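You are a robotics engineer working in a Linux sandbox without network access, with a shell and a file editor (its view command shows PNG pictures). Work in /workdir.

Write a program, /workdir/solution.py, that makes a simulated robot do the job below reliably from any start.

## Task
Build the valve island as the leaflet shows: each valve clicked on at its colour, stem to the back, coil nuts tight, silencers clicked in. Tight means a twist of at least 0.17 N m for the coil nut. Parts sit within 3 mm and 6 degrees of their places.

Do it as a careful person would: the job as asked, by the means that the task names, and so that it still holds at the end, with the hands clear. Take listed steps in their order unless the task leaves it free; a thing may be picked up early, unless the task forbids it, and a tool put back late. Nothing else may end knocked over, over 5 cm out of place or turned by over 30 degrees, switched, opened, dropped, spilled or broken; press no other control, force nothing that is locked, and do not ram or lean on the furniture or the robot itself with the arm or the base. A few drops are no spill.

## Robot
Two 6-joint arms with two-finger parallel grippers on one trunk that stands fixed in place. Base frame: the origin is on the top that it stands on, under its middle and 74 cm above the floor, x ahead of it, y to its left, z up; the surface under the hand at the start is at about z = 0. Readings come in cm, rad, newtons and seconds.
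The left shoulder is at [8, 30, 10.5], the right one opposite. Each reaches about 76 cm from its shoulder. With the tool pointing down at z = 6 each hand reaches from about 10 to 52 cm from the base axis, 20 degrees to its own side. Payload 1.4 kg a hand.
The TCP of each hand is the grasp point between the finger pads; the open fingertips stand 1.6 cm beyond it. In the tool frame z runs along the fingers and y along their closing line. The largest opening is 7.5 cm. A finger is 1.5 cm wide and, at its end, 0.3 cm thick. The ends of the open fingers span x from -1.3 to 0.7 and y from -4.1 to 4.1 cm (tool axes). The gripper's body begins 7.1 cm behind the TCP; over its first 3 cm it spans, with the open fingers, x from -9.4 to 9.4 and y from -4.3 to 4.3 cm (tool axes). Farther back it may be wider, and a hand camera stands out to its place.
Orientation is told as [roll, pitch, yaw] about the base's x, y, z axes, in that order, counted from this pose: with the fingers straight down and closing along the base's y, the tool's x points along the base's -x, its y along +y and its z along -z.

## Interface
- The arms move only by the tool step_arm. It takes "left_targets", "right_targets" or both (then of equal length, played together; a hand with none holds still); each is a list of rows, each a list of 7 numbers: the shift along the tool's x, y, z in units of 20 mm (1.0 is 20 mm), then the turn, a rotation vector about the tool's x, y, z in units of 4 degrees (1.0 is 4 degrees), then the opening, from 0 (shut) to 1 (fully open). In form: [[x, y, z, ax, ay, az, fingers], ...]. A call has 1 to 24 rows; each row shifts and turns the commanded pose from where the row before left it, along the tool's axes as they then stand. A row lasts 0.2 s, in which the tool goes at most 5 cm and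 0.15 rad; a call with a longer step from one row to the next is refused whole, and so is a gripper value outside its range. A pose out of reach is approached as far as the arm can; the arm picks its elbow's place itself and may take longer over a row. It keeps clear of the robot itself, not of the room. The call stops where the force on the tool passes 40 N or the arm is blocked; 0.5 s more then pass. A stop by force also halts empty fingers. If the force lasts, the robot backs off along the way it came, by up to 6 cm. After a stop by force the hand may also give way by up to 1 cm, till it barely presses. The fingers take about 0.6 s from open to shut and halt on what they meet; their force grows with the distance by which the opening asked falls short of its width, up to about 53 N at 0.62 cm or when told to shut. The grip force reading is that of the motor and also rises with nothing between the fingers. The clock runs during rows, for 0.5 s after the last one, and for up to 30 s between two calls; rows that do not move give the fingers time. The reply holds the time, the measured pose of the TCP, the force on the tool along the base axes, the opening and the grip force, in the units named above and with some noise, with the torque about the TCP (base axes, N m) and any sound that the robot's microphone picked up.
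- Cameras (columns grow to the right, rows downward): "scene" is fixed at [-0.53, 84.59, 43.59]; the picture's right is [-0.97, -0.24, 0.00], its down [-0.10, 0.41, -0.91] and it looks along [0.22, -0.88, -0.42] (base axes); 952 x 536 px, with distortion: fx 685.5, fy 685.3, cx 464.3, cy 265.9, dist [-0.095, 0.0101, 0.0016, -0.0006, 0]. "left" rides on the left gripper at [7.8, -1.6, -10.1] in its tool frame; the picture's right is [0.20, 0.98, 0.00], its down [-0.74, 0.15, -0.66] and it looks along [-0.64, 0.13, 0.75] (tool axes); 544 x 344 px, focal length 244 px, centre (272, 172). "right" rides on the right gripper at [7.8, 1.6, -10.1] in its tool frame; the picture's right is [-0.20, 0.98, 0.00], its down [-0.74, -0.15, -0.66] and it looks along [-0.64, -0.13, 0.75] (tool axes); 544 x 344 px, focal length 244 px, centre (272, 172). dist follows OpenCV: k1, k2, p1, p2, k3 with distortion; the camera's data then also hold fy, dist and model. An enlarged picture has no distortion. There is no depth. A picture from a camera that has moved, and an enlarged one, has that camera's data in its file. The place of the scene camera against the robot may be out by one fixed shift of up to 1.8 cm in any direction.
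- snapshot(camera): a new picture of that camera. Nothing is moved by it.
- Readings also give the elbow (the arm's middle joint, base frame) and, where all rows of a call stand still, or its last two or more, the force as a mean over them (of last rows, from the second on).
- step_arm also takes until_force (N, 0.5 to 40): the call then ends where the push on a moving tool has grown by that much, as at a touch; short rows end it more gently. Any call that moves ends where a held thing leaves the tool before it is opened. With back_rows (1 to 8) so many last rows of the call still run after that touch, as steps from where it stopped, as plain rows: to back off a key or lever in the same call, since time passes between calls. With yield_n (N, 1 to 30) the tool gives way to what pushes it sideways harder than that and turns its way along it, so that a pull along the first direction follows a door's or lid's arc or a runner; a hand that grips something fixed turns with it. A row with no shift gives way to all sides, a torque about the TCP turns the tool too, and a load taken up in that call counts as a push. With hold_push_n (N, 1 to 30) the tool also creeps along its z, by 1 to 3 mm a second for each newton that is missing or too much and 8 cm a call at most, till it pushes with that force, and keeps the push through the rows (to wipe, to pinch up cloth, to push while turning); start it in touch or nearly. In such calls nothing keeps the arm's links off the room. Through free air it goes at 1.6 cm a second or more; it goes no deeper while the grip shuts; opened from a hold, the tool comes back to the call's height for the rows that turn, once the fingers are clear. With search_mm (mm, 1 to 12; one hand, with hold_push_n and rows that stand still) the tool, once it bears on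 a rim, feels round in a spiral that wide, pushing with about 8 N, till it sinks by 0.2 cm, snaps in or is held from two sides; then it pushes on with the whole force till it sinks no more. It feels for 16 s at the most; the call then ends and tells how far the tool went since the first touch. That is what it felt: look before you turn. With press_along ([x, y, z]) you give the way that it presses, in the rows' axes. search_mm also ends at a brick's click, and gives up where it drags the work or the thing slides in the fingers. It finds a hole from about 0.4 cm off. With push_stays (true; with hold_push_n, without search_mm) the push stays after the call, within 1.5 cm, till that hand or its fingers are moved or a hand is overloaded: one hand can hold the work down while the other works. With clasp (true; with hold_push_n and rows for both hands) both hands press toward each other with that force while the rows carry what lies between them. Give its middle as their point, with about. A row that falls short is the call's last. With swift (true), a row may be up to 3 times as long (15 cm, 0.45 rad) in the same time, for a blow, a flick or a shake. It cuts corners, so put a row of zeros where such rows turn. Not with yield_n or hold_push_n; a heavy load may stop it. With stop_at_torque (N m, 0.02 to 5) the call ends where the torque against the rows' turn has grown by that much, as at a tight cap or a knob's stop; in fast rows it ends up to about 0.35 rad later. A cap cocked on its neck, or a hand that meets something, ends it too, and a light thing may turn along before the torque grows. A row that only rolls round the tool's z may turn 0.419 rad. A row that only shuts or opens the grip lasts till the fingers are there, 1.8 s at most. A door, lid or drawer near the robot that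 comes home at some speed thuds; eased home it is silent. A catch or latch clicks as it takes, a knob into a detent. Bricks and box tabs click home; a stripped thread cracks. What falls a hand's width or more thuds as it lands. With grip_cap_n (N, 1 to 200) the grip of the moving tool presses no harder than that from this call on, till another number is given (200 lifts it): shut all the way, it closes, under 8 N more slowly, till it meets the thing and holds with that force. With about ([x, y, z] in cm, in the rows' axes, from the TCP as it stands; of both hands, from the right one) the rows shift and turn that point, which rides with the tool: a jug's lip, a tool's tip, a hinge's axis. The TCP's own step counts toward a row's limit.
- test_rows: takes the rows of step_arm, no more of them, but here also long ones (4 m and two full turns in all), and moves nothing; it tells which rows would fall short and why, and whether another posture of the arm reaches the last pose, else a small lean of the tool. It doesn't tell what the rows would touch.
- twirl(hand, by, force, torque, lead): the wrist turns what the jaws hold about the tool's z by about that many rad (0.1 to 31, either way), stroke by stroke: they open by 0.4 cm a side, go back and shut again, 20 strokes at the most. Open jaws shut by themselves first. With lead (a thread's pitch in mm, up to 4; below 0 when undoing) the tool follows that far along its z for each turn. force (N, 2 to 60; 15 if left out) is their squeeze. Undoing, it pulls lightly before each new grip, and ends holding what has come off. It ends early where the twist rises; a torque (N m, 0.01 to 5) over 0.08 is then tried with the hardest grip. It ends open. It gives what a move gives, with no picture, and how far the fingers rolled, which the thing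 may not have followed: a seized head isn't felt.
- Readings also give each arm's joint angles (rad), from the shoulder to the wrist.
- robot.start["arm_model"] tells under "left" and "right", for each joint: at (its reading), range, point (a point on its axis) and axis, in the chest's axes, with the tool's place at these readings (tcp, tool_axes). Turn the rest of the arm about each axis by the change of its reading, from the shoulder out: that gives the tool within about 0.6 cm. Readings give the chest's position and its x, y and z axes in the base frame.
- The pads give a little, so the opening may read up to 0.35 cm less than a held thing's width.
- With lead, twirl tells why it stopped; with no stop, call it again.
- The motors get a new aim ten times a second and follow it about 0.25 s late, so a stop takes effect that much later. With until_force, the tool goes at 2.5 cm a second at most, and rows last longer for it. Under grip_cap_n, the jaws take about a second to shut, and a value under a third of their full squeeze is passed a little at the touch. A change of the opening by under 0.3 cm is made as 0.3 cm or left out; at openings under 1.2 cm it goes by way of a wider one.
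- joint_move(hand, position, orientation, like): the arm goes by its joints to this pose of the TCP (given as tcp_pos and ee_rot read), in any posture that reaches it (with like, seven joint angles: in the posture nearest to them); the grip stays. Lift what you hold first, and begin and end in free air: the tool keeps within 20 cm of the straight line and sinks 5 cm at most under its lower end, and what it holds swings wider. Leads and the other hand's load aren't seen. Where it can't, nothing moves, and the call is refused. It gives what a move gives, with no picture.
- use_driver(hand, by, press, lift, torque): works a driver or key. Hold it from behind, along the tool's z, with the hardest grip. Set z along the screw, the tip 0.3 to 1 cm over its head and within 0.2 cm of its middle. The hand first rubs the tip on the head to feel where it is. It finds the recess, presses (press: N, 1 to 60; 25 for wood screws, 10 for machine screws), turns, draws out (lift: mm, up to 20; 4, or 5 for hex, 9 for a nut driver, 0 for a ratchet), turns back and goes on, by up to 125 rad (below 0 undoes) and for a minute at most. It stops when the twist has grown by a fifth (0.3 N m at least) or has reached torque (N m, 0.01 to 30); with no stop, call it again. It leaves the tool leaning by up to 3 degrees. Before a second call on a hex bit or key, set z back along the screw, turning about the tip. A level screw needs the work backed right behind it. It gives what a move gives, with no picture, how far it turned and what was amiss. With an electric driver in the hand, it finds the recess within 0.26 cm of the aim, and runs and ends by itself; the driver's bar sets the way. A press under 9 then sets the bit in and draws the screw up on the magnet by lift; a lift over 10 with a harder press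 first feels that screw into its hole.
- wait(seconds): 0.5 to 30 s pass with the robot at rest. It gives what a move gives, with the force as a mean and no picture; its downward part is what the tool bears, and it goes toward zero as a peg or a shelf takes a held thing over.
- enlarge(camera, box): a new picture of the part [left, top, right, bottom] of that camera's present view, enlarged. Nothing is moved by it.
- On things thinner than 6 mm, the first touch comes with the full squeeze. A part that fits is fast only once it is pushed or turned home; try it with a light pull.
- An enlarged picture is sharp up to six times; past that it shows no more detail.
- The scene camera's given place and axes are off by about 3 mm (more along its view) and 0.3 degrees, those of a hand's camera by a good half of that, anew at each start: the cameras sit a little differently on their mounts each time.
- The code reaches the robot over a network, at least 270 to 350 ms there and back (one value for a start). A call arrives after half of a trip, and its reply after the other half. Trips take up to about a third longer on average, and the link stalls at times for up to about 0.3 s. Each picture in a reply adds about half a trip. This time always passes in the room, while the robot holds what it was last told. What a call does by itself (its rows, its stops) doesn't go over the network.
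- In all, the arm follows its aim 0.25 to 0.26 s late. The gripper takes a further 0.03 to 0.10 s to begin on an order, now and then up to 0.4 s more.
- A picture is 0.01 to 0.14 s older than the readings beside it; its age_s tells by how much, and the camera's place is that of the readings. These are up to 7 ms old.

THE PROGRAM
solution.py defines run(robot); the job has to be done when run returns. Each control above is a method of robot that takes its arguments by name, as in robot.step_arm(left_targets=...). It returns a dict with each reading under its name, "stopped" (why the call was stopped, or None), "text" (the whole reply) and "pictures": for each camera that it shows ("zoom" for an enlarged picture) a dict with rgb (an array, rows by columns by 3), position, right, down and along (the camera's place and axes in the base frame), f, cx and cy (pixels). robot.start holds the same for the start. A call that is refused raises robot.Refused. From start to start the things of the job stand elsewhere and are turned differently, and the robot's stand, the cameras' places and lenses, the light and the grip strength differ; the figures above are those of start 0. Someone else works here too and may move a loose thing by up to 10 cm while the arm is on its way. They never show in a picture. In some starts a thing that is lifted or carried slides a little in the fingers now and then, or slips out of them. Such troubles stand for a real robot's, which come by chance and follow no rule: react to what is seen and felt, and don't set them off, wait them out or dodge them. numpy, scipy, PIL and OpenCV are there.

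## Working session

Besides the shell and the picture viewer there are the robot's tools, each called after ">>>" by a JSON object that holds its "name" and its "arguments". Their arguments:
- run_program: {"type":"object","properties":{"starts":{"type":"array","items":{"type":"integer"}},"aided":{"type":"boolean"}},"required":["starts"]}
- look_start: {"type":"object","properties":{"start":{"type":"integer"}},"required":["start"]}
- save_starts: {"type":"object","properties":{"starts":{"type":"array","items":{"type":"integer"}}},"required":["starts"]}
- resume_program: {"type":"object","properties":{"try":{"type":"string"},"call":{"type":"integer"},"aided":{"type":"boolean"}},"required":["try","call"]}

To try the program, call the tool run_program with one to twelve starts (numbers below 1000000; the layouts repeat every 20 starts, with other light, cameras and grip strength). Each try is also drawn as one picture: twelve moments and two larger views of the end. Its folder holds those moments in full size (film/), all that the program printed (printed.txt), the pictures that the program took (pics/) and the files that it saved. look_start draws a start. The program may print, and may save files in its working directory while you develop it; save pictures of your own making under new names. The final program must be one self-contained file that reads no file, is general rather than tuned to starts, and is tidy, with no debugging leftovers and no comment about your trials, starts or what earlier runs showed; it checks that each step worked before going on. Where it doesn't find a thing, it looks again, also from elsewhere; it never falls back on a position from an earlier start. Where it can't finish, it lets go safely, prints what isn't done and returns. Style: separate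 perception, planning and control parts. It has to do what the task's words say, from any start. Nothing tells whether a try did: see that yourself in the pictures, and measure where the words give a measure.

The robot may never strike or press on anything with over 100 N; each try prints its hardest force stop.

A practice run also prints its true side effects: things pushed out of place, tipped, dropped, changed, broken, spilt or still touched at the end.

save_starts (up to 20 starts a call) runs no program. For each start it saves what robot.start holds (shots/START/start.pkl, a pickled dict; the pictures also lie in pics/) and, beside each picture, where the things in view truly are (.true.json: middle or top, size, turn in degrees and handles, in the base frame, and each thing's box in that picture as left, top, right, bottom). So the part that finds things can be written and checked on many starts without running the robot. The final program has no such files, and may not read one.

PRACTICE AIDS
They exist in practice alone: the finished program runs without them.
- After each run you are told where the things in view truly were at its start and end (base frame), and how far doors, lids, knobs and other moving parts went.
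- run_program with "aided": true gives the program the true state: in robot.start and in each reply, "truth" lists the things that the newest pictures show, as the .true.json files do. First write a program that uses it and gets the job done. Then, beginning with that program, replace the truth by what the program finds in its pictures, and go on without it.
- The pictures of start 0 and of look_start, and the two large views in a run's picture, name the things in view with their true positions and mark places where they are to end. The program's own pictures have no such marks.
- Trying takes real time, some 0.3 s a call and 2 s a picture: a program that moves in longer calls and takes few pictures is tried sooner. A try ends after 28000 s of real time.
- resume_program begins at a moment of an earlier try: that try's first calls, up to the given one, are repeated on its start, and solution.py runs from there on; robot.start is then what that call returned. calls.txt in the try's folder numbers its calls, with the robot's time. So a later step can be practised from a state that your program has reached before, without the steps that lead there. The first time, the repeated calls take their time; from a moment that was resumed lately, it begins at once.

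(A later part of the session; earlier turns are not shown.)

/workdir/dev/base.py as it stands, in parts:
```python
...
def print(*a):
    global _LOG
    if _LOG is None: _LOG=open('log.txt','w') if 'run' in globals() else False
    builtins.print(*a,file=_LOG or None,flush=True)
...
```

```bash
cd /workdir; ls runs/061_start100/pics | tail -30; ls runs/061_start100/*.jpg | tail -14; cat dev/m.sh; cat dev/mont.py; sed -n 95,165p src/b_models.py
```

```text
065_left.json
065_left.png
067_left.json
067_left.png
070_left.json
070_left.png
078_zoom.json
078_zoom.png
087_zoom.json
087_zoom.png
092_zoom.json
092_zoom.png
100_zoom.json
100_zoom.png
110_zoom.json
110_zoom.png
115_right.json
115_right.png
120_zoom.json
120_zoom.png
132_zoom.json
132_zoom.png
136_zoom.json
136_zoom.png
143_zoom.json
143_zoom.png
151_zoom.json
151_zoom.png
155_left.json
155_left.png
runs/061_start100/f017.jpg
runs/061_start100/f018.jpg
runs/061_start100/f019.jpg
runs/061_start100/f020.jpg
runs/061_start100/f021.jpg
runs/061_start100/f022.jpg
runs/061_start100/f023.jpg
runs/061_start100/f025.jpg
runs/061_start100/f026.jpg
runs/061_start100/f027.jpg
runs/061_start100/f028.jpg
runs/061_start100/f029.jpg
runs/061_start100/f031.jpg
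runs/061_start100/f032.jpg
#!/bin/bash
# m.sh run cols n1 n2 ... : sheet of fitted pictures
d=$(ls -d /workdir/runs/$1* | head -1); c=$2; shift 2
python - $d $c "$@" <<'P'
import sys,cv2,numpy as np,glob,os
d=sys.argv[1];c=int(sys.argv[2]);ims=[]
for n in sys.argv[3:]:
    f=d+'/f%03d.jpg'%int(n) if n.isdigit() else d+'/'+n
    im=cv2.imread(f)
    if im is None: print('no',f);continue
    cv2.putText(im,n,(3,14),0,.5,(0,0,0),3);cv2.putText(im,n,(3,14),0,.5,(255,255,255),1);ims.append(im)
H=max(i.shape[0] for i in ims);W=max(i.shape[1] for i in ims)
ims=[cv2.copyMakeBorder(i,0,H-i.shape[0],0,W-i.shape[1],0) for i in ims]
while len(ims)%c: ims.append(ims[0]*0)
cv2.imwrite('/workdir/v/a.png',np.vstack([np.hstack(ims[i:i+c]) for i in range(0,len(ims),c)]))
P
import sys,cv2,numpy as np
# usage: mont.py out cols dir names...
out,cols,d=sys.argv[1],int(sys.argv[2]),sys.argv[3]
ims=[]
for n in sys.argv[4:]:
    im=cv2.imread(f'{d}/{n}.png' if not n.endswith(('.png','.jpg')) else f'{d}/{n}')
    if im is None: print('missing',n); continue
    im=im.copy(); cv2.putText(im,n[-24:],(3,14),0,0.5,(255,0,255),1); ims.append(im)
H=max(i.shape[0] for i in ims);W=max(i.shape[1] for i in ims)
ims=[cv2.copyMakeBorder(i,0,H-i.shape[0],0,W-i.shape[1],cv2.BORDER_CONSTANT) for i in ims]
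while len(ims)%cols: ims.append(np.zeros_like(ims[0]))
cv2.imwrite(out,np.vstack([np.hstack(ims[i:i+cols]) for i in range(0,len(ims),cols)]))
Pinch = collections.namedtuple("Pinch", "point axis width depths aside cost")


class Kind:
    """A sort of part.

    ways: the turns after which it can rest, each with the yaw after which it looks the same again
    usual: how many of these ways occur unless it has fallen
    steady: the numbers of the ways in which it may be set down
    alike: the turns about its own z that change nothing
    stored: its height above the table where the rack holds it
    """

    def __init__(self, name, colour, shape, ways, usual, steady, alike, pinches, seat, stored=None):
        self.name, self.colour, self.shape, self.stored = name, colour, shape, stored
        self.usual, self.steady = usual, steady
        self.alike, self.pinches, self.seat = spins(alike), pinches, seat
        self.round = alike > 4
        self.body = shape.solids[0].middle
        self.rests = [(self.resting(turn), period) for turn, period in ways]

    def seated(self, y, above=0.0):
        """Its pose on the manifold at a station or port."""
        return frame((self.seat.x, y, self.seat.z + above))

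    def resting(self, turn):
        """Its pose after a turn, with its lowest corner on the table and its middle over the origin."""
        R = rotation(turn)
        return frame(np.r_[-(R @ self.body)[:2], -(self.shape.corners @ R.T)[:, 2].min()], R)


FULL, HALF, QUARTER, UPRIGHT = 2 * math.pi, math.pi, math.pi / 2, np.zeros(3)
TIPS = (UPRIGHT, X * QUARTER, -X * QUARTER, Y * QUARTER, -Y * QUARTER, X * HALF)
GASKET = Kind("gasket", "black",
              Shape([box("black", (-2.8, 2.8), (-1.5, 1.5), (0, GASKET_HEIGHT))],
                    [disc("any", (x, 0, GASKET_HEIGHT), 0.3, weight=0.3) for x in (-PIN_PITCH, -1, 0, 1, PIN_PITCH)]),
              [(UPRIGHT, HALF), (X * QUARTER, HALF)], 1, [0], 2,
              [Pinch((0, 0, 0.2), Y, 3.0, (0.1, 0.3, 0.5), 0, 0), Pinch((0, 0, 0.2), X, 5.6, (0.1, 0.3, 0.5), 0, 2.5)],
              Seat(0, DECK, PIN_HEIGHT, 0.95, 0.9, 0.45, 0), stored=POST_TOP)
VALVES = {colour: Kind(colour + " valve", colour, valve_shape(colour),
                       [(tip, FULL) for tip in TIPS[:5]], 3, range(5), 1,
                       [Pinch((0, 0, 1.6), Y, 3.2, (0.6, 1.1), 0, 0),
                        Pinch((0, 0, 1.5), X, 5.6, (0.2, 0.6, 1.1), 0.7, 0.3)],
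                       Seat(0, DECK + GASKET_HEIGHT, PIN_HEIGHT - GASKET_HEIGHT, 0.55, 0, 0.3, 33))
          for colour in COLOURS}
COIL = Kind("coil", "black",
            Shape([box("black plastic", (-1.4, 1.4), (-1.4, 1.4), (0, COIL_HEIGHT))],
                  [disc("hole", (0, 0, COIL_HEIGHT), 0.56, weight=0.4), disc("hole", (0, 0, 0), 0.56, -Z, weight=0.4),
                   box("any", (-1.41, 1.41), (-1.1, 1.1), (0.95, 1.85), weight=0),
                   box("any", (-1.1, 1.1), (-1.41, 1.41), (0.95, 1.85), weight=0)]),
            [(tip, QUARTER) for tip in TIPS], 1, range(6), 1,
            [Pinch((0, 0, 1.4), axis, 2.8, (0.3, 0.9), 0.6, 0) for axis in (X, Y)],
            Seat(STEM_X, VALVE_TOP, STEM_TOP - VALVE_HEIGHT, 0.8, 0, 0.3, 0))
CUBE = np.array([frame(COIL.body) @ turned(tip) @ spin @ frame(-COIL.body) for tip in TIPS for spin in spins(4)])
CUBE_FLIPPED = 20
NUT = Kind("coil nut", "brass",
           Shape([cylinder("polished brass", (0, 0, 0.1), 1.22, NUT_HEIGHT - 0.2, side="knurl", rims=(0,)),
                  cylinder("polished brass", (0, 0, 0), 1.125, NUT_HEIGHT, rims=(1,))],
                 [disc("any", (0, 0, NUT_HEIGHT), 0.48)]),
           [(UPRIGHT, 0), (X * QUARTER, HALF), (X * HALF, 0)], 1, range(3), 24,
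           [Pinch((0, 0, 0.65), Y, 2.4, (-0.15, 0.1, 0.35), 0, 0)],
           Seat(STEM_X, VALVE_TOP + COIL_HEIGHT, STEM_TOP - VALVE_HEIGHT - COIL_HEIGHT, 0.8, 0, 0.15, 22))
SILENCER = Kind("silencer", "orange",
                Shape([cylinder("sinter", (0, 0, SPIGOT + 0.57), 0.9, SILENCER_HEIGHT - SPIGOT - 0.77),
                       cylinder("sinter", (0, 0, SILENCER_HEIGHT - 0.2), 0.7, 0.199, rims=(1,), weight=0.5),
                       cylinder("black", (0, 0, SPIGOT), 0.95, 0.57, rims=(0,)),
                       cylinder("black", (0, 0, 0), 0.5, SPIGOT)]),
                [(UPRIGHT, 0), (Y * QUARTER, FULL), (Y * HALF, 0)], 2, [1, 2], 36,
                [Pinch((0, 0, 3.5), Y, 1.8, (0.5, 1.1), 0, 0), Pinch((0, 0, 2.5), Z, 5.0, (0.2, 0.6), 0.4, 0.3)],
                Seat(0, DECK - SPIGOT, SPIGOT, 0.7, 0, 0.95, 33), stored=SOCKET_FLOOR)
NEEDED = {GASKET: 3, **{kind: 1 for kind in VALVES.values()}, COIL: 3, NUT: 3, SILENCER: 2}
```

```bash
cd /workdir; python dev/mont.py v/a.png 3 runs 061_start100/f021.jpg 061_start100/f025.jpg 061_start100/f031.jpg 061_start101/f025.jpg 061_start101/f036.jpg 061_start101/f040.jpg 061_start102/f025.jpg 061_start102/f031.jpg 061_start103/f026.jpg; python -c "
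import cv2;print(cv2.imread('v/a.png').shape)"
```

```text
(1032, 1632, 3)
```

View /workdir/v/a.png

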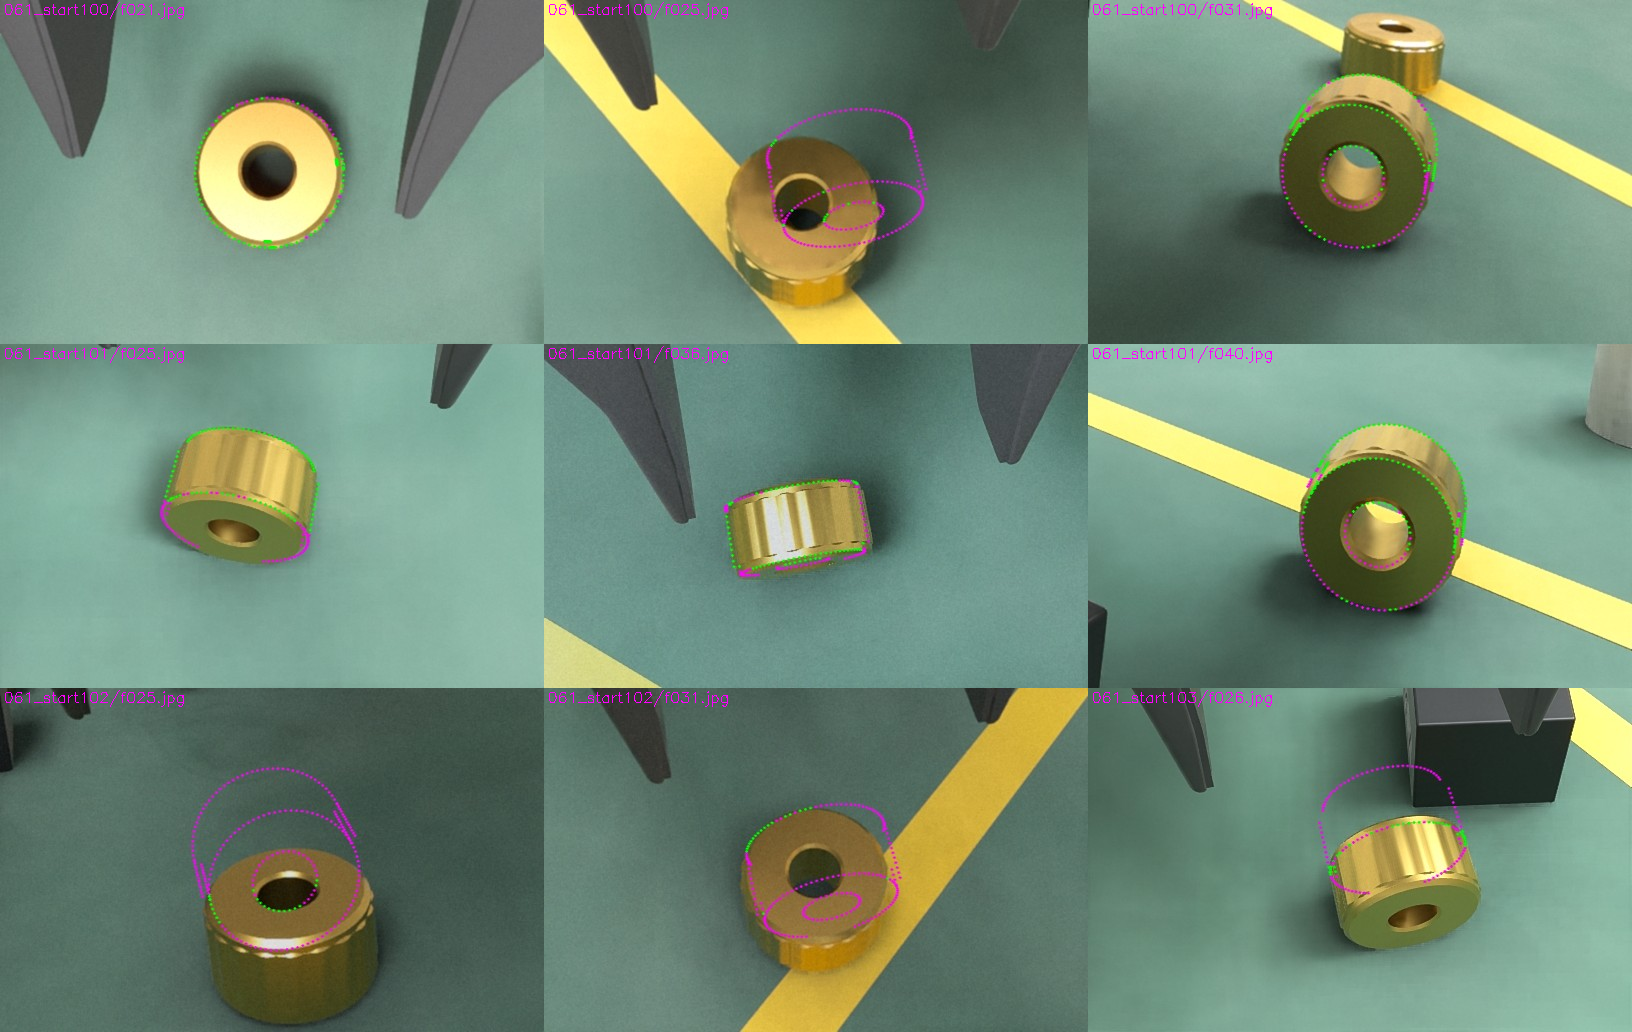

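```bash
cd /workdir; cat src/c_vision.py
```

```text
# ======================================================================================
# Perception: pictures, colours, and fitting a model to a picture
# ======================================================================================

MAT_TINT = np.exp([-0.30, 0.0, -0.12])


def ramp(value, zero, one):
    return np.clip((value - zero) / (one - zero), 0, 1)


class Colours:
    """How well colours, scaled so that the mat has brightness 1, agree with each material."""

    VIVID, PALE = (0.1, 0.4), (0.08, 0.18)
    HUES = {"red": (1, 12, VIVID), "orange": (37, 5, VIVID), "brass": (50, 13, VIVID), "yellow": (47, 8, VIVID),
            "blue": (214, 16, VIVID), "mat": (153, 18, PALE)}

    def __init__(self, rgb):
        hsv = cv2.cvtColor(np.ascontiguousarray(rgb, np.float32), cv2.COLOR_RGB2HSV)
        self.hue, self.value = hsv[..., 0], hsv[..., 2]
        self.chroma = hsv[..., 1] * self.value / (self.value + 0.06)

    def _tinted(self, hue, width, chroma):
        return ramp(np.abs((self.hue - hue + 180) % 360 - 180), 2 * width, width) * ramp(self.chroma, *chroma)

    def like(self, material):
        if material == "yellow":
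            washed_out = self._tinted(57, 13, (0.1, 0.27)) * ramp(self.value, 1.15, 1.4)
            return np.maximum(self._tinted(*self.HUES[material]), washed_out)
        if material in self.HUES:
            return self._tinted(*self.HUES[material])
        if material == "polished brass":
            return np.maximum(self.like("brass"), self.like("glare"))
        if material == "sinter":
            return np.maximum(self.like("orange"), self.like("brass") * ramp(self.value, 1.1, 0.8))
        if material == "glare":
            return ramp(self.value, 1.3, 1.6) * ramp(self.chroma, 0.4, 0.3)
        if material == "hole":
            return ramp(self.value, 1.2, 0.7)
        if material in ("black", "finger"):
            return ramp(self.value, 1.1, 0.55) * ramp(self.chroma * self.value, 0.2, 0.09)
        if material == "sheen":
            return np.maximum(self.like("black"), ramp(self.value, 1.9, 1.4) * ramp(self.chroma, 0.22, 0.15))
        if material == "knurl":
            return np.maximum(ramp(np.abs(self.hue - 65), 50, 30), ramp(self.value, 0.5, 0.25))
        if material == "steel":
            return 1 - 0.6 * self.like("mat")
        if material in ("deck", "white"):
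            return ramp(self.value, 0.45, 0.8) * ramp(self.chroma, 0.22, 0.12)
        return np.ones_like(self.value)


class View:
    """A picture with its lens; the camera's pose is kept apart from it."""

    def __init__(self, picture, balance=None):
        self.f, self.centre = picture["f"], np.array([picture["cx"], picture["cy"]])
        rgb = picture["rgb"].astype(np.float32)
        overexposed = (rgb[..., 0] > 248) & (rgb[..., 2] < 0.7 * rgb[..., 1])
        rgb[overexposed, 0] = np.maximum(rgb[overexposed, 0], rgb[overexposed, 1] / 0.87)
        self.size = np.array(rgb.shape[1::-1])
        self.balance = self._mat_colour(rgb, balance)
        self.rgb = rgb / self.balance

    @staticmethod
    def _mat_colour(rgb, fallback):
        pixels = rgb[::4, ::4].reshape(-1, 3)
        red, green, blue = np.log(pixels + 1).T
        mat = pixels[(np.abs(green - red - 0.34) < 0.16) & (np.abs(green - blue - 0.11) < 0.14) & (pixels[:, 1] > 40)]
        if len(mat) < 0.04 * len(pixels):
            return np.full(3, 115, np.float32) if fallback is None else fallback
        tint = np.median(mat / mat[:, 1:2], axis=0) / MAT_TINT
        return (tint * np.percentile(mat[:, 1], 65)).astype(np.float32)

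    def project(self, points):
        return self.centre + self.f * points[..., :2] / np.maximum(points[..., 2:], 1e-3)

    def rays(self, pixels):
        rays = np.c_[(np.atleast_2d(pixels) - self.centre) / self.f, np.ones(len(np.atleast_2d(pixels)))]
        return rays / np.linalg.norm(rays, axis=1, keepdims=True)

    def inside(self, pixels, margin=0):
        return ((pixels > margin) & (pixels < self.size - margin)).all(-1)

    def sample(self, pixels, image=None):
        grid = (pixels - 0.5).astype(np.float32)
        return cv2.remap(self.rgb if image is None else image, grid[..., 0], grid[..., 1],
                         cv2.INTER_LINEAR, borderMode=cv2.BORDER_REPLICATE)


class Edges:
    """A model's edges in one view, and how well the picture supports them at each sideways offset."""

    SIDE = 2

    def __init__(self, view, camera, shape, pose, scene, search, count):
        self.view, self.camera = view, camera
        self._choose(shape, pose, [(shape, pose)] + list(scene), count)
        if len(self.points):
            self._measure(int(np.clip(search, 3, 40)))

    def _choose(self, shape, pose, bodies, count):
        view, local = self.view, inverse(self.camera) @ pose
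        eye = inverse(local)[:3, 3]
        spacing = 5 * np.linalg.norm(eye - shape.middle) / view.f
        parts = [(*s.outline(eye, spacing), s.weight) for s in shape.visible if s.weight]
        points, tangents = np.vstack([p[0] for p in parts]), np.vstack([p[1] for p in parts])
        weights = np.concatenate([np.full(len(p[0]), p[2]) for p in parts])
        seen = moved(local, points)
        pixels = view.project(seen)
        along = view.project(seen + 0.01 * tangents @ local[:3, :3].T) - pixels
        normals = along[:, ::-1] * (1, -1) / (np.linalg.norm(along, axis=1, keepdims=True) + 1e-9)
        aslant = np.linalg.norm(np.cross(tangents @ local[:3, :3].T, seen), axis=1) / np.linalg.norm(seen, axis=1)
        keep = np.flatnonzero(view.inside(pixels, 4) & (seen[:, 2] > 2))
        if len(keep) > 3 * count:
            keep = keep[np.linspace(0, len(keep) - 1, 3 * count).astype(int)]
        points, weights, seen, pixels, normals = (a[keep] for a in (points, weights, seen, pixels, normals))
        distance, slack = np.linalg.norm(seen, axis=1), 0.7 / np.maximum(aslant[keep], 0.4)
        gap = np.maximum(1.5, 0.06 * view.f / distance)[:, None] * normals
        probes = np.vstack([pixels + k * gap for k in (-1, 1, -2.5, 2.5)])
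        depth, what = cast(bodies, self.camera[:3, 3], view.rays(probes) @ self.camera[:3, :3].T)
        depth, what = depth.reshape(4, -1) - distance, what.reshape(4, -1, 3)
        own = what[..., 0] == 0
        hidden = np.where(own, depth < -slack, depth < -0.25)
        touching = own[:2] & (np.abs(depth[:2]) < slack)
        good = touching.any(0) & ~hidden[:2].any(0) & ~(hidden[2:] & ~own[2:]).any(0) & (what[0] != what[1]).any(1)
        good = np.flatnonzero(good)
        sides = np.c_[materials(bodies, what[0, good]), materials(bodies, what[1, good])]
        faint = np.isin(sides, ("mirror", "mat")).all(1)
        keep, sides = good[~faint], sides[~faint]
        self.points, self.pixels, self.normals, self.sides = points[keep], pixels[keep], normals[keep], sides
        self.weights = weights[keep] * np.where(sides[:, 0] == sides[:, 1], 0.5, 1.0)

    def _measure(self, search):
        self.search, k = search, self.SIDE
        offsets = np.arange(-search - k, search + k + 1)
        line = self.pixels[:, None] + offsets[:, None] * self.normals[:, None]
        along = self.normals[:, None, ::-1] * (1, -1)
        rgb = np.mean([self.view.sample(line + t * along) for t in (-1.5, 0, 1.5)], axis=0)
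        step = rgb[:, k + 1:1 - k] - rgb[:, k - 1:-1 - k]
        grey = step.mean(2, keepdims=True)
        change = np.sqrt(grey[..., 0] ** 2 + 2 * ((step - grey) ** 2).sum(2))
        contrast = change / (rgb[:, k:-k].mean(2) + 0.4)
        colours = Colours(rgb)
        first, second = np.ones((2, *rgb.shape[:2]), np.float32)
        for material in np.unique(self.sides):
            like = colours.like(material)
            for side, store in enumerate((first, second)):
                rows = self.sides[:, side] == material
                store[rows] = like[rows]
        right_way = (0.1 + 0.9 * first[:, :-2 * k]) * (0.1 + 0.9 * second[:, 2 * k:])
        wrong_way = (0.1 + 0.9 * first[:, 2 * k:]) * (0.1 + 0.9 * second[:, :-2 * k])
        agreement = np.sqrt(right_way) * np.minimum(1, right_way / wrong_way)
        before, here, after = change[:, :-2], change[:, 1:-1], change[:, 2:]
        peak = np.pad((here >= before) & (here > after), ((0, 0), (1, 1)))
        fraction = np.pad(0.5 * (after - before) / (2 * here - before - after + 1e-9), ((0, 0), (1, 1)))
        self.offsets = np.arange(-search, search + 1) + np.where(peak, fraction, 0)
        strength = contrast ** 2 / (contrast ** 2 + 0.07 ** 2)
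        self.scores = peak * agreement * strength * self.view.inside(line[:, k:-k], 2)

    def linearised(self, pose):
        """Each edge point's sideways offset at a pose, and its change with a small step of the pose."""
        local = inverse(self.camera) @ pose
        seen = moved(local, self.points)
        slope = np.c_[self.normals, -(self.normals * seen[:, :2]).sum(1) / seen[:, 2]] * self.view.f / seen[:, 2:]
        slope = slope @ local[:3, :3]
        offsets = ((self.view.project(seen) - self.pixels) * self.normals).sum(1)
        return offsets, np.c_[slope, np.cross(self.points, slope)]

    def support(self, offsets, blur):
        """Summed support of rows of offsets."""
        smooth = cv2.GaussianBlur(self.scores.astype(np.float32), (2 * int(3 * blur) + 1, 1), blur,
                                  borderType=cv2.BORDER_CONSTANT)
        smooth = np.pad(np.minimum(smooth * blur * 2.5, 1), ((0, 0), (1, 1))) * self.weights[:, None]
        index = np.clip(np.rint(offsets).astype(np.int32) + self.search + 1, 0, 2 * self.search + 2)
        return smooth[np.arange(len(smooth)), index].sum(-1)

    def nearest(self, offsets, blur):
        """The best picture edge near each offset: the way to it and its worth."""
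        miss = self.offsets - offsets[:, None]
        worth = self.scores * np.exp(-0.5 * (miss / blur) ** 2)
        rows, best = np.arange(len(worth)), worth.argmax(1)
        return miss[rows, best], worth[rows, best]


class Fit:
    """A fitted pose, the covariance of a small step from it, and the share of its edges that were found."""

    def __init__(self, pose, covariance, quality=0.0, count=0, edges=None):
        self.pose, self.covariance, self.quality, self.count, self.edges = pose, covariance, quality, count, edges
        self.area, self.share = 0.0, 0.0


def best_step(edges, pose, covariance, random):
    """Searches the likely steps from a pose for the one that the picture supports best."""
    offsets, slope = edges.linearised(pose)
    information = np.linalg.inv(covariance)
    reach = np.sqrt(np.mean(np.sum(slope @ covariance * slope, axis=1)))
    steps = random.multivariate_normal(np.zeros(6), covariance, 1200, method="cholesky")
    steps[0] = 0
    blur = max(1.0, reach / 3)
    while True:
        worth = edges.support(offsets + steps @ slope.T, blur) - 0.004 * edges.weights.sum() * np.sum(
            steps @ information * steps, axis=1)
        elite = steps[np.argsort(-worth)[:12]]
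        if blur <= 1.0:
            return elite[0]
        local = np.linalg.inv(information + slope.T @ slope / (len(slope) * 0.4 * blur ** 2))
        steps = np.repeat(elite, 40, axis=0) + random.multivariate_normal(np.zeros(6), local, 480, method="cholesky")
        steps[::40] = elite
        blur = max(1.0, blur / 1.5)


def fit_model(view, camera, shape, expected, covariance, scene, count=300):
    """Fits a shape's pose to a view, given where it is expected and the other bodies in the scene."""
    random = np.random.default_rng(0)
    information = np.linalg.inv(covariance)
    pose, open_range = expected, covariance
    result = Fit(expected, covariance)
    for attempt in range(3):
        local = inverse(camera) @ pose
        pixel = np.linalg.norm(moved(local, shape.middle)) / view.f
        reach = math.sqrt(open_range.diagonal()[:3].max() + open_range.diagonal()[3:].max() * shape.reach ** 2) / pixel
        edges = Edges(view, camera, shape, pose, scene, 2.2 * reach + 3, count)
        if len(edges.points) < 12:
            return result
        before = pose
        if attempt < 2:
            pose = pose @ from_step(best_step(edges, pose, open_range, random))
        for blur in (2.0, 1.5, 1.2, 1.0, 1.0):
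            offsets, slope = edges.linearised(pose)
            miss, worth = edges.nearest(offsets, blur)
            weight = worth * edges.weights / (0.6 ** 2 + (0.015 / pixel) ** 2) / max(1, len(miss) / 40)
            normal = information + slope.T @ (slope * weight[:, None])
            pull = slope.T @ (weight * miss) + information @ to_step(inverse(pose) @ expected)
            pose = pose @ from_step(np.linalg.solve(normal, pull))
        offsets, slope = edges.linearised(pose)
        worth = edges.nearest(offsets, max(1.2, 0.04 / pixel))[1]
        result = Fit(pose, np.linalg.inv(normal), worth @ edges.weights / edges.weights.sum(), len(worth), edges)
        change = np.abs(offsets - edges.linearised(before)[0]).mean()
        if change < 1.0:
            break
        open_range = np.linalg.inv(information + slope.T @ slope / (len(slope) * (0.3 * change + 1) ** 2))
    return result
```

```bash
cd /workdir; cat src/d_detect.py; sed -n 1,94p src/b_models.py
```

```text
# ======================================================================================
# Perception: finding things in one picture
# ======================================================================================

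FIELD_LOW, FIELD_HIGH = np.array([-6.0, -62.0]), np.array([66.0, 70.0])
UNTELLING = ("none", "any", "mirror")


class Shot:
    """A picture from a hand's camera, with the arm's posture and opening when it was taken."""

    def __init__(self, picture, hand, width, calibration, balance=None):
        self.hand, self.width, self.calibration = hand, width, calibration
        self.view = View(picture, balance)
        self.q = calibration.chains[hand].backward(read_camera(picture) @ inverse(calibration.mounts[hand]))
        self.colours = Colours(cv2.GaussianBlur(self.view.rgb, (0, 0), max(0.6, self.view.f / 400)))
        self.sighted = None

    @property
    def camera(self):
        """The camera's true pose: by the manifold where that was sighted, else by the calibration."""
        if self.sighted is None:
            return self.calibration.camera(self.hand, self.q)
        return self.calibration.manifold() @ inverse(self.sighted)

    @property
    def tool(self):
        return self.camera @ inverse(self.calibration.mount(self.hand))

    def correct(self, shift):
        """Takes the camera to be elsewhere, by a shift, than was thought."""
        self.sighted = inverse(shifted(self.camera, shift)) @ self.calibration.manifold()

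    def hand_bodies(self):
        return hand_bodies(self.tool, self.width)

    def pixels(self, points):
        return self.view.project(moved(inverse(self.camera), points))

    def rays(self, pixels):
        return self.view.rays(pixels) @ self.camera[:3, :3].T

    def on_level(self, pixels, height):
        rays, eye = self.rays(pixels), self.camera[:3, 3]
        return eye + rays * (height - eye[2]) / np.minimum(rays[:, 2:], -1e-3)

    def sees(self, points, bodies=()):
        """Which points lie in the picture, hidden neither by the hand nor by other bodies."""
        offsets = np.atleast_2d(points) - self.camera[:3, 3]
        distance = np.linalg.norm(offsets, axis=1)
        depth = cast(self.hand_bodies() + list(bodies), self.camera[:3, 3], offsets / distance[:, None])[0]
        return self.view.inside(self.pixels(np.atleast_2d(points)), 2) & (depth > distance - 0.2)

    def covered(self, bodies, margin=1, but=()):
        """A mask of the pixels that bodies cover, but for their faces of some materials."""
        columns, rows = np.meshgrid(*(np.arange(2, n, 4) for n in self.view.size))
        what = cast(bodies, self.camera[:3, 3], self.rays(np.c_[columns.ravel(), rows.ravel()]))[1]
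        mask = ~np.isin(materials(bodies, what), ("none", *but)).reshape(rows.shape)
        mask = cv2.dilate(mask.astype(np.uint8), np.ones((2 * margin + 1,) * 2))
        return cv2.resize(mask, tuple(self.view.size.tolist()), interpolation=cv2.INTER_NEAREST) > 0


def round_kernel(size):
    return cv2.getStructuringElement(cv2.MORPH_ELLIPSE, (size, size))


def patches(shot, colour, hidden, height=1.5, narrowest=1.5, largest=45):
    """The middles of the patches of a colour, as places at a height above the table."""
    grid = np.stack(np.meshgrid(*(np.arange(a, b, 0.2) for a, b in zip(FIELD_LOW, FIELD_HIGH)), indexing="ij"), -1)
    pixels = shot.pixels(np.dstack([grid, np.full(grid.shape[:2], height)]))
    like = shot.view.sample(pixels, (shot.colours.like(colour) * ~hidden).astype(np.float32))
    mask = ((like > 0.4) & shot.view.inside(pixels)).astype(np.uint8)
    if narrowest:
        mask = cv2.morphologyEx(mask, cv2.MORPH_CLOSE, round_kernel(7))
        mask = cv2.morphologyEx(mask, cv2.MORPH_OPEN, round_kernel(int(narrowest / 0.2)))
    _, _, stats, middles = cv2.connectedComponentsWithStats(mask)
    return [np.r_[FIELD_LOW + 0.2 * middle[::-1], height]
            for area, middle in zip(stats[1:, cv2.CC_STAT_AREA] * 0.04, middles[1:]) if 0.4 < area < largest]


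def manifold_guesses(shot):
    """Poses and colour orders of the manifold, from pairs of coloured tabs that have the mat before them."""
    hidden, mat = shot.covered(shot.hand_bodies(), 0), shot.colours.like("mat").astype(np.float32)
    tabs = {c: [p for p in patches(shot, c, hidden, DECK - 0.2, 0, 9)
                if shot.view.sample(shot.pixels(p - np.outer((1.5, 2, 3), X))[None], mat).max() > 0.5] for c in COLOURS}
    for order in itertools.permutations(COLOURS):
        for i, j in itertools.combinations(range(3), 2):
            for first, second in itertools.product(tabs[order[i]], tabs[order[j]]):
                row = first - second
                if abs(np.linalg.norm(row) / (STATIONS[i] - STATIONS[j]) - 1) < 0.17 and row[1] > 2 * abs(row[0]):
                    R = about(2, math.atan2(-row[0], row[1]))
                    middle = (first + second) * (0.5, 0.5, 0) + R @ (3.4, -(STATIONS[i] + STATIONS[j]) / 2, 0)
                    yield frame(middle, R), order


class Window:
    """A coarse grid of pixels round a place, on which the colours of a shape at rest are tried."""

    STEP, SLIDE = 0.25, 8

    def __init__(self, shot, place, reach, others):
        self.shot, self.eye = shot, shot.camera[:3, 3]
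        local = moved(inverse(shot.camera), place)
        self.spacing = self.STEP * shot.view.f / local[2]
        half = int(reach * np.linalg.norm(local) / local[2] / self.STEP) + 1 + self.SLIDE
        steps = np.arange(-half, half + 1) * self.spacing
        self.middle = shot.pixels(place)
        self.grid = self.middle + np.stack(np.meshgrid(steps, steps), -1)
        rays = shot.rays(self.grid.reshape(-1, 2))
        open_view = cast(others, self.eye, rays)[0] > np.linalg.norm(local) - 0.5
        self.open = open_view.reshape(self.grid.shape[:2]) & shot.view.inside(self.grid)
        self.colours = Colours(shot.view.sample(self.grid, cv2.blur(shot.view.rgb, (max(1, int(self.spacing)),) * 2)))
        self.inner = rays.reshape(*self.grid.shape[:2], 3)[self.SLIDE:-self.SLIDE, self.SLIDE:-self.SLIDE]
        self.gains = {}

    def best_place(self, shape, pose, pivot):
        """Slides a pose to where its colours fit best. Returns the area that they gain, and the pose."""
        what = cast([(shape, pose)], self.eye, self.inner.reshape(-1, 3))[1]
        faces = materials([(shape, pose)], what).reshape(self.inner.shape[:2])
        score = np.zeros((2 * self.SLIDE + 1,) * 2, np.float32)
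        for material in set(np.unique(faces)) - set(UNTELLING):
            if material not in self.gains:
                gain = self.colours.like(material) - (0.7 if material in ("steel", "knurl") else 0.45)
                self.gains[material] = (gain * self.open).astype(np.float32)
            score += cv2.matchTemplate(self.gains[material], (faces == material).astype(np.float32), cv2.TM_CCORR)
        row, column = np.unravel_index(score.argmax(), score.shape)
        point = moved(pose, pivot)
        pixel = self.shot.pixels(point) + (np.array([column, row]) - self.SLIDE) * self.spacing
        return score.max() * self.STEP ** 2, shifted(pose, self.shot.on_level(pixel, point[2])[0] - point)


def resting_guesses(shot, kind, place, ways, others):
    """Of the ways of resting (number, level) near a place, the few poses whose colours agree best with the picture."""
    reach = np.linalg.norm(kind.shape.corners - kind.body, axis=1).max()
    pixel, tried = shot.pixels(place), []
    windows = {level: Window(shot, shot.on_level(pixel, max(place[2], level + 0.6))[0], reach, others)
               for _, level in ways}
    for number, level in ways:
        (rest, period), window = kind.rests[number], windows[level]
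        spot = shot.on_level(pixel, level + moved(rest, kind.body)[2])[0]
        for yaw in np.arange(0, max(period - 0.01, 0.01), 18 * DEG):
            pose = frame((spot[0], spot[1], level), about(2, yaw)) @ rest
            tried.append((*window.best_place(kind.shape, pose, kind.body), (number, level), yaw, period + 1e-6))
    tried.sort(key=lambda t: -t[0])
    chosen = []
    for gain, pose, way, yaw, period in tried:
        apart = [abs((yaw - y + period / 2) % period - period / 2) for _, w, y in chosen if w == way]
        if gain > max(0.5, (0.8 if apart else 0.6) * tried[0][0]) and min(apart, default=HALF) > 25 * DEG:
            chosen.append((pose, way, yaw))
    return [(pose, way[0]) for pose, way, _ in chosen[:4]]


def resting_doubt(pose, shift, yaw, height=0.05, tilt=0.4 * DEG):
    """Covariance of a small step of a thing that may slide and turn on what carries it."""
    turn = adjoint(frame(R=pose[:3, :3].T))
    return turn @ spread((shift, shift, height), (tilt, tilt, yaw)) @ turn.T


def colour_agreement(shot, shape, pose, others):
    """The share of a shape's picture that has the right colours, its area in pixels, and the share that is in sight."""
    corners = shot.pixels(moved(pose, shape.corners))
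    grid = np.stack(np.meshgrid(*np.linspace(corners.min(0), corners.max(0), 28).T), -1)
    rays, eye = shot.rays(grid.reshape(-1, 2)), shot.camera[:3, 3]
    depth, what = cast([(shape, pose)], eye, rays)
    faces = materials([(shape, pose)], what)
    telling = ~np.isin(faces, UNTELLING)
    in_sight = telling & (depth < cast(others, eye, rays)[0] + 0.05) & shot.view.inside(grid).ravel()
    colours = Colours(shot.view.sample(grid))
    agreeing = sum(colours.like(m).ravel()[in_sight & (faces == m)].sum() for m in np.unique(faces[in_sight]))
    area = agreeing * np.prod(grid[1, 1] - grid[0, 0])
    return agreeing / (in_sight.sum() + 1e-9), area, in_sight.sum() / (telling.sum() + 1e-9)


def fit_part(shot, shape, pose, covariance, others):
    """Fits a part by its edges. The fit's quality also counts colours; its share tells how much was in sight."""
    fit = fit_model(shot.view, shot.camera, shape, pose, covariance, others, count=150)
    agreement, fit.area, fit.share = colour_agreement(shot, shape, fit.pose, others)
    fit.quality = math.sqrt(fit.quality) * agreement
    return fit


def fit_leaning(shot, kind, pose, others):
    """Fits a part that may have come to rest aslant, against something else."""
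    pivot = moved(pose, kind.body)
    starts = [frame(pivot, rotation(22 * DEG * axis)) @ frame(-pivot) @ pose for axis in (0 * X, X, -X, Y, -Y)]
    return max((fit_part(shot, kind.shape, start, resting_doubt(start, 0.4, 7 * DEG, 0.35, 9 * DEG), others)
                for start in starts), key=lambda fit: fit.quality)


def face_picture(shot, pose, across, up, others):
    """Grey values on a grid over a coil's -x face, its height in pixels (zero if hidden), and how squarely it shows."""
    across, up = np.broadcast_arrays(across, up)
    points = moved(pose, COIL.body + np.stack([np.full(up.shape, -1.41), -across, up], -1))
    facing = -pose[:3, 0] @ unit(shot.camera[:3, 3] - points.mean((0, 1)))
    shows = facing > 0.15 and shot.sees(points.reshape(-1, 3)[::up.size // 50 + 1], others).mean() > 0.9
    height = np.linalg.norm(np.ptp(shot.pixels(moved(pose, [(-1.41, 0, 0), (-1.41, 0, COIL_HEIGHT)])), axis=0))
    return shot.view.sample(shot.pixels(points)).mean(2) + 0.03, height * shows, ramp(facing, 0.15, 0.35)


def label_evidence(shot, pose, others):
    """Above zero if a coil's -x face shows the light label, the more so with its text upright; else below zero."""
    rows = np.c_[[-1.05, -0.9, -0.25, 0, 0.25, 0.9, 1.05]]
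    grey, height, square = face_picture(shot, pose, np.linspace(-0.9, 0.9, 13), rows, others)
    light = np.clip((np.percentile(grey[2:5], 70) / np.median(grey[[0, 1, 5, 6]]) - 1.4) / 0.3, -1, 2)
    upright = 0.0
    if light > 0.5 and height > 25:
        text = cv2.putText(np.zeros((30, 80), np.float32), "24 V", (2, 26), cv2.FONT_HERSHEY_SIMPLEX, 0.98, 1, 3)
        text = cv2.GaussianBlur(text, (0, 0), 2)
        grey = face_picture(shot, pose, np.linspace(-1, 1, 80), np.c_[np.linspace(0.37, -0.37, 30)], others)[0]
        upright = np.subtract(*(np.corrcoef(-grey.ravel(), way.ravel())[0, 1] for way in (text, text[::-1, ::-1])))
    return square * (ramp(height, 5, 21) * light + ramp(height, 25, 50) * np.clip(3 * upright, -1, 1))


def hole_evidence(shot, pose, others):
    """Above zero if a coil's -x face shows the mouth of its hole, below zero if that face is plain."""
    ring = np.outer((0.15, 0.3, 0.45, 0.9, 1.1), np.exp(1j * np.linspace(0, FULL, 16, endpoint=False)))
    grey, height, square = face_picture(shot, pose, ring.real, ring.imag, others)
    darkest, lightest = np.percentile(grey[:3], (15, 85)) / np.median(grey[3:])
    return square * ramp(height, 12, 30) * np.clip((0.85 - darkest) / 0.1, -1.5, 1.5 if lightest < 1.5 else 0)


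def coil_evidence(shot, pose, others, upset):
    """How much a picture speaks for each of the turns of a cube being the one to a coil's true pose."""
    if not upset:
        return np.array([label_evidence(shot, pose @ turn, others) for turn in CUBE[:4]] + [-9.0] * 20)
    ends = [frame(COIL.body) @ turned(Y * angle) @ frame(-COIL.body) for angle in (QUARTER, -QUARTER)]
    return np.array([label_evidence(shot, T, others) + sum(hole_evidence(shot, T @ end, others) for end in ends)
                     for T in pose @ CUBE])


def lens_of(picture):
    return {"size": np.array(picture["rgb"].shape[1::-1]), "centre": (picture["cx"], picture["cy"]), "f": picture["f"]}


def zoom_box(lens, points):
    """The part of a picture, of the picture's own shape, that holds points given in the camera's frame."""
    size = lens["size"]
    pixels = np.clip(lens["centre"] + lens["f"] * points[:, :2] / np.maximum(points[:, 2:], 1), 0, size)
    extent = np.rint(size * np.clip((np.ptp(pixels, axis=0) / size).max(), 0.25, 1))
    corner = np.rint(np.clip((pixels.min(0) + pixels.max(0) - extent) / 2, 0, size - extent))
    return np.r_[corner, corner + extent].astype(int).tolist()


# ======================================================================================
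# Models of the things. Each has its origin at the middle of its foot, z up and x to the back.
# ======================================================================================

COLOURS = ("red", "yellow", "blue")
STATIONS = (5.8, 0.0, -5.8)
PORTS = (10.85, -10.85)
DECK = 2.6
PIN_PITCH, PIN_HEIGHT = 2.1, 1.2
GASKET_HEIGHT = 0.4
VALVE_HEIGHT, STEM_X, STEM_TOP = 3.0, 1.0, 6.7
VALVE_TOP = DECK + GASKET_HEIGHT + VALVE_HEIGHT
COIL_HEIGHT, NUT_HEIGHT = 2.8, 1.3
SPIGOT, SILENCER_HEIGHT = 1.4, 5.0
POSTS, POST_TOP = (6.0, 0.0, -6.0), 1.4
SOCKETS, SOCKET_FLOOR = (-12.0, -17.0), 0.4
LEAFLET_SLOPE = 1.9
FINGER_TIP, PAD, FULL_OPENING, SHUT = 1.6, 0.9 * Z, 7.5, 0.4


def manifold_shape(colours):
    solids = [box("metal", (-3.6, 3.6), (-12.4, 12.4), (0, DECK)),
              box("metal", (-1.6, 1.6), (-14.4, 14.4), (0, 0.4), weight=0),
              cylinder("any", (-3.6, PORTS[0], 1.5), 0.8, 2.0, -X, weight=0)]
    solids += [cylinder("steel", (0, y, 0.4), 0.6, 0.6, weight=0) for y in (13.5, -13.5)]
    marks = [disc("any", (0, y, DECK), 0.65) for y in PORTS]
    for y, colour in zip(STATIONS, colours):
        solids += [cylinder("steel", (x, y, DECK), 0.25, PIN_HEIGHT, weight=0) for x in (-PIN_PITCH, PIN_PITCH)]
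        marks += [disc("any", (x, y, DECK), 0.3) for x in (-1, 0, 1)]
        marks += [box(colour, (-3.61, -3.0), (y - 1.5, y + 1.5), (1.1, DECK + 0.01))]
    return Shape(solids, marks)


def valve_shape(colour):
    solids = [box(colour, (-2.8, 2.8), (-1.6, 1.6), (1.0, VALVE_HEIGHT), bevel=0.05),
              box("metal", (-2.8, 2.8), (-1.6, 1.6), (0, 1.0), bevel=0.05),
              cylinder("steel", (STEM_X, 0, VALVE_HEIGHT), 0.45, 2.7, rims=()),
              cylinder("steel", (STEM_X, 0, STEM_TOP - 1), 0.4, 1, rims=(0.97,))]
    for y in (0.8, -0.8):
        solids += [cylinder("any", (-2.0, y, VALVE_HEIGHT), 0.48, 0.35, weight=0),
                   cylinder("any", (-2.0, y, VALVE_HEIGHT + 0.35), 0.42, 0.43, side="black", rims=(1,))]
    return Shape(solids)


def finger_outline(width):
    """The ends of both fingers in the tool's frame, just as the hand's camera sees them."""
    pad = [(0.59, 0, 1.47), (-0.62, 0, 1.47), (-3.81, 0, -2.8), (0.62, 0, -3.8)]
    back = [(0.59, 0.28, 1.47), (0.6, 0.76, -1.24), (0.62, 1.81, -3.8)]
    tip = np.array([pad[0], pad[1], back[0], back[1], (0.6, 0, -1.24), (-2.6, 0, -1.24)])
    blade = np.array([pad[1], pad[2], back[1], back[2], pad[3], (0.6, 0, -1.24)])
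    return Shape([polytope("finger", (corners + Y * width / 2) * (1, sign, 1), lines) for sign in (1, -1)
                  for corners, lines in ((tip, [(0, 1), (0, 2), (2, 3)]), (blade, [(0, 1), (2, 3)]))])


def finger_shape(sign):
    """The room that a finger takes up in the tool's frame, with its pad at y = 0."""
    tip = [(x, sign * y, z) for x, y, z in (
        (0.6, 0, 1.6), (0.6, 0.25, 1.6), (-0.7, 0, 1.6), (-0.7, 0.25, 1.6),
        (0.65, 0, -0.7), (0.65, 0.75, -0.7), (-2.7, 0, -0.7), (-2.7, 0.75, -0.7))]
    blade = tip[4:] + [(x, sign * y, z) for x, y, z in (
        (0.7, 0.3, -6.0), (0.7, 2.3, -6.0), (-5.6, 0.3, -4.0), (-5.6, 1.7, -4.0), (-6, 0.3, -6.0), (-6, 2.3, -6.0))]
    root = [(x, sign * y, z) for y in (0.3, 2.3) for x, z in (
        (0.7, -6.0), (0.7, -7.2), (-5.6, -4.0), (-9.4, -5.6), (-9.4, -7.2))]
    return Shape([polytope("finger", corners) for corners in (tip, blade, root)])


TABLE = Shape([box("mat", (-30, 90), (-120, 120), (-5, 0), weight=0)])
TRUNK = Shape([cylinder("any", (0, 0, 0), 5.2, 7), cylinder("any", (0, 0, 0), 3.7, 60, unit(Z - 0.25 * X))])
ARM_BASE = Shape([box("any", (-3.5, 3.5), (-10.3, 10.3), (0, 8.3))])
RACK = Shape([box("white", (-2.4, 2.4), (-9.5, 9.5), (0, 0.6)), box("white", (-2.4, 2.4), (-19.5, -9.5), (0, 1.8))]
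             + [box("white", (-1.8, 1.8), (y - 0.8, y + 0.8), (0.6, POST_TOP), weight=0) for y in POSTS],
             [disc("any", (0, y, 1.8), 0.6) for y in SOCKETS])
FINGERS = {sign: finger_shape(sign) for sign in (1, -1)}
PALM = Shape([box("finger", (-9.4, 0.8), (-4.3, 4.3), (-9.4, -6.4)),
              box("finger", (-9.3, -7.0), (-2.0, 2.0), (-11.4, -9.4)),
              cylinder("finger", (-4.4, 0, -21), 3.0, 11.6)])


def hand_bodies(tool, width):
    return [(PALM, tool)] + [(FINGERS[s], tool @ frame(Y * s * width / 2)) for s in (1, -1)]


def spins(count):
    return np.array([turned(Z * 2 * math.pi * k / count) for k in range(count)])


# Where a part belongs on the manifold: x and z; how far above that it first meets its guides, is safely on them,
# and is meant to be let go; the most that the tool may lean; and the push in N that takes it home.
Seat = collections.namedtuple("Seat", "x z entry caught drop tilt push")

# Where a part can be gripped: point, closing axis, width, how far the fingertips may pass the point, how far they
# may be off to a side, and what it costs to choose this.
```

```bash
cd /workdir; dev/m.sh 061_start101 3 26 27 28 29 30 31 41; grep -n "def materials" -A14 src/*.py; grep -n "def search_places" -A22 src/*.py; cat dev/st.py dev/lib.py dev/sub.py
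```

```text
src/a_geometry.py:283:def materials(bodies, what):
src/a_geometry.py-284-    """The material of each face that cast has met."""
src/a_geometry.py-285-    _, first, index = np.unique((what + 1) @ (65536, 256, 1), return_index=True, return_inverse=True)
src/a_geometry.py-286-    names = ["none" if body < 0 else bodies[body][0].visible[solid].face(face, bodies[body][1][:3, :3])
src/a_geometry.py-287-             for body, solid, face in what[first]]
src/a_geometry.py-288-    return np.array(names, str)[index]
src/g_planning.py:456:def search_places(scene, near):
src/g_planning.py-457-    """Where to look for a missing part, each with the search's centre: round its last place, then everywhere."""
src/g_planning.py-458-    around = [] if near is None else [(near * (1, 1, 0) + 9 * way, near) for way in (0 * X, Y, -Y, X, -X)]
src/g_planning.py-459-    return around + [(moved(scene.manifold, (x, y, 0)), None) for y in (0, 20, -20, 33, -33) for x in (15, -7)]
src/g_planning.py-460-
src/g_planning.py-461-
src/g_planning.py-462-def manifold_views(scene, hand):
src/g_planning.py-463-    """Postures high over the manifold, much like those in which the hand will work on it; or facing it from afar."""
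src/g_planning.py-464-    chain, side = scene.calibration.chains[hand], 1 if hand == "left" else -1
src/g_planning.py-465-    tools = [scene.manifold @ frame((x, side * y, 15), about(2, side * yaw) @ TOOL_DOWN)
src/g_planning.py-466-             for x, y, yaw in ((-2, 9, 0.5), (-2, 0, 0), (-3, -6, -0.5))]
src/g_planning.py-467-    views = [q for q in chain.backward(np.array(tools)) if scene.calibration.margin(hand, q) > 0.02]
src/g_planning.py-468-    x, y, _ = scene.manifold[:3, 3] - chain.base
src/g_planning.py-469-    if math.hypot(x, y) > 35:
src/g_planning.py-470-        waist = chain.signs[0] * math.atan2(y, x)
src/g_planning.py-471-        views += [np.array([waist + 0.2 * turn, 0.3, 1.4, 1.3, 1.57, turn]) for turn in (0, 0.3, 0.6)]
src/g_planning.py-472-    return views[:3]
from lib import *
_l=open('/workdir/dev/logp.py').read()
DEV={}
exec(_l[_l.index('def load_state'):_l.index('def err(')].replace('Spy(robot)','robot'))
class R: start=None
def state(run,name):
    global STATE_DATA
    d=glob.glob('/workdir/runs/%s'%run)[0];STATE_DATA=open('%s/state_%s.pkl'%(d,name),'rb').read()
    w=resumed(R(),'')
    for p in w.scene.parts:
        if p.mounted: p.pose=seat_pose(w.scene,p.kind,p.seat)
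    return w
def fits(run):
    out=[];f=open('/workdir/runs/%s/fits.pkl'%run,'rb')
    while True:
        try: out.append(pickle.load(f))
        except EOFError: return out
import glob,os,pickle,sys,time,json
_src=''.join(open(f).read() for f in sorted(glob.glob('/workdir/src/[a-y]_*.py')))
def show(*a): pass
def log(*a): pass
def truth_of(*a): return ''
open('/tmp/core_src.py','w').write(_src)
exec(compile(_src,'/tmp/core_src.py','exec'))
np.set_printoptions(precision=3,suppress=True,linewidth=170)
def rpose(r,h):
    a=r[h+'_ee_rot'];return frame(r[h+'_tcp_pos'],rotation(Z*a[2])@rotation(Y*a[1])@rotation(X*a[0])@np.diag([-1.,1,-1]))
def rcam(p):
    U,_,V=np.linalg.svd(np.c_[p['right'],p['down'],p['along']]);return frame(p['position'],U@V)
def draw(view,fits,s=1,img=None,flip=True):
    im=np.clip(view.rgb*view.balance,0,255).astype(np.uint8)[:,:,::-1].copy() if img is None else img
    if s!=1 and img is None: im=cv2.resize(im,None,fx=s,fy=s,interpolation=cv2.INTER_CUBIC)
    for f in fits:
        e=f.edges
        if e is None: continue
        px=view.project(moved(inverse(e.camera)@f.pose,e.points));w=e.nearest(e.linearised(f.pose)[0],1.5)[1]
        for p,k in zip(px,w): cv2.circle(im,(int((p[0]*s-.5)*16),int((p[1]*s-.5)*16)),12,(0,255,0) if k>.4 else (255,0,255),-1,cv2.LINE_AA,4)
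    return im[::-1,::-1].copy() if flip else im
def sheet(ims,cols,out='/workdir/v/a.png'):
    H=max(i.shape[0] for i in ims);W=max(i.shape[1] for i in ims)
    ims=[cv2.copyMakeBorder(i,0,H-i.shape[0],0,W-i.shape[1],cv2.BORDER_CONSTANT) for i in ims]
    while len(ims)%cols: ims.append(np.zeros_like(ims[0]))
    cv2.imwrite(out,np.vstack([np.hstack(ims[i:i+cols]) for i in range(0,len(ims),cols)]))
def label(im,t): cv2.putText(im,t,(3,14),0,.5,(0,0,0),3);cv2.putText(im,t,(3,14),0,.5,(255,255,255),1);return im
def load_survey(path):
    d=pickle.load(open(path,'rb'))
    for s in d['shots']: s['pic']['rgb']=cv2.imdecode(s['pic']['rgb'],1)
    return d
def sub(p,a,b):
    p='/workdir/src/'+p;s=open(p).read();assert s.count(a)>=1,(p,a);open(p,'w').write(s.replace(a,b))
def span(p,a,z,b):
    """replace from marker a up to (not including) marker z"""
    p='/workdir/src/'+p;s=open(p).read();i=s.index(a);j=len(s) if z is None else s.index(z,i+1);open(p,'w').write(s[:i]+b+s[j:])
```

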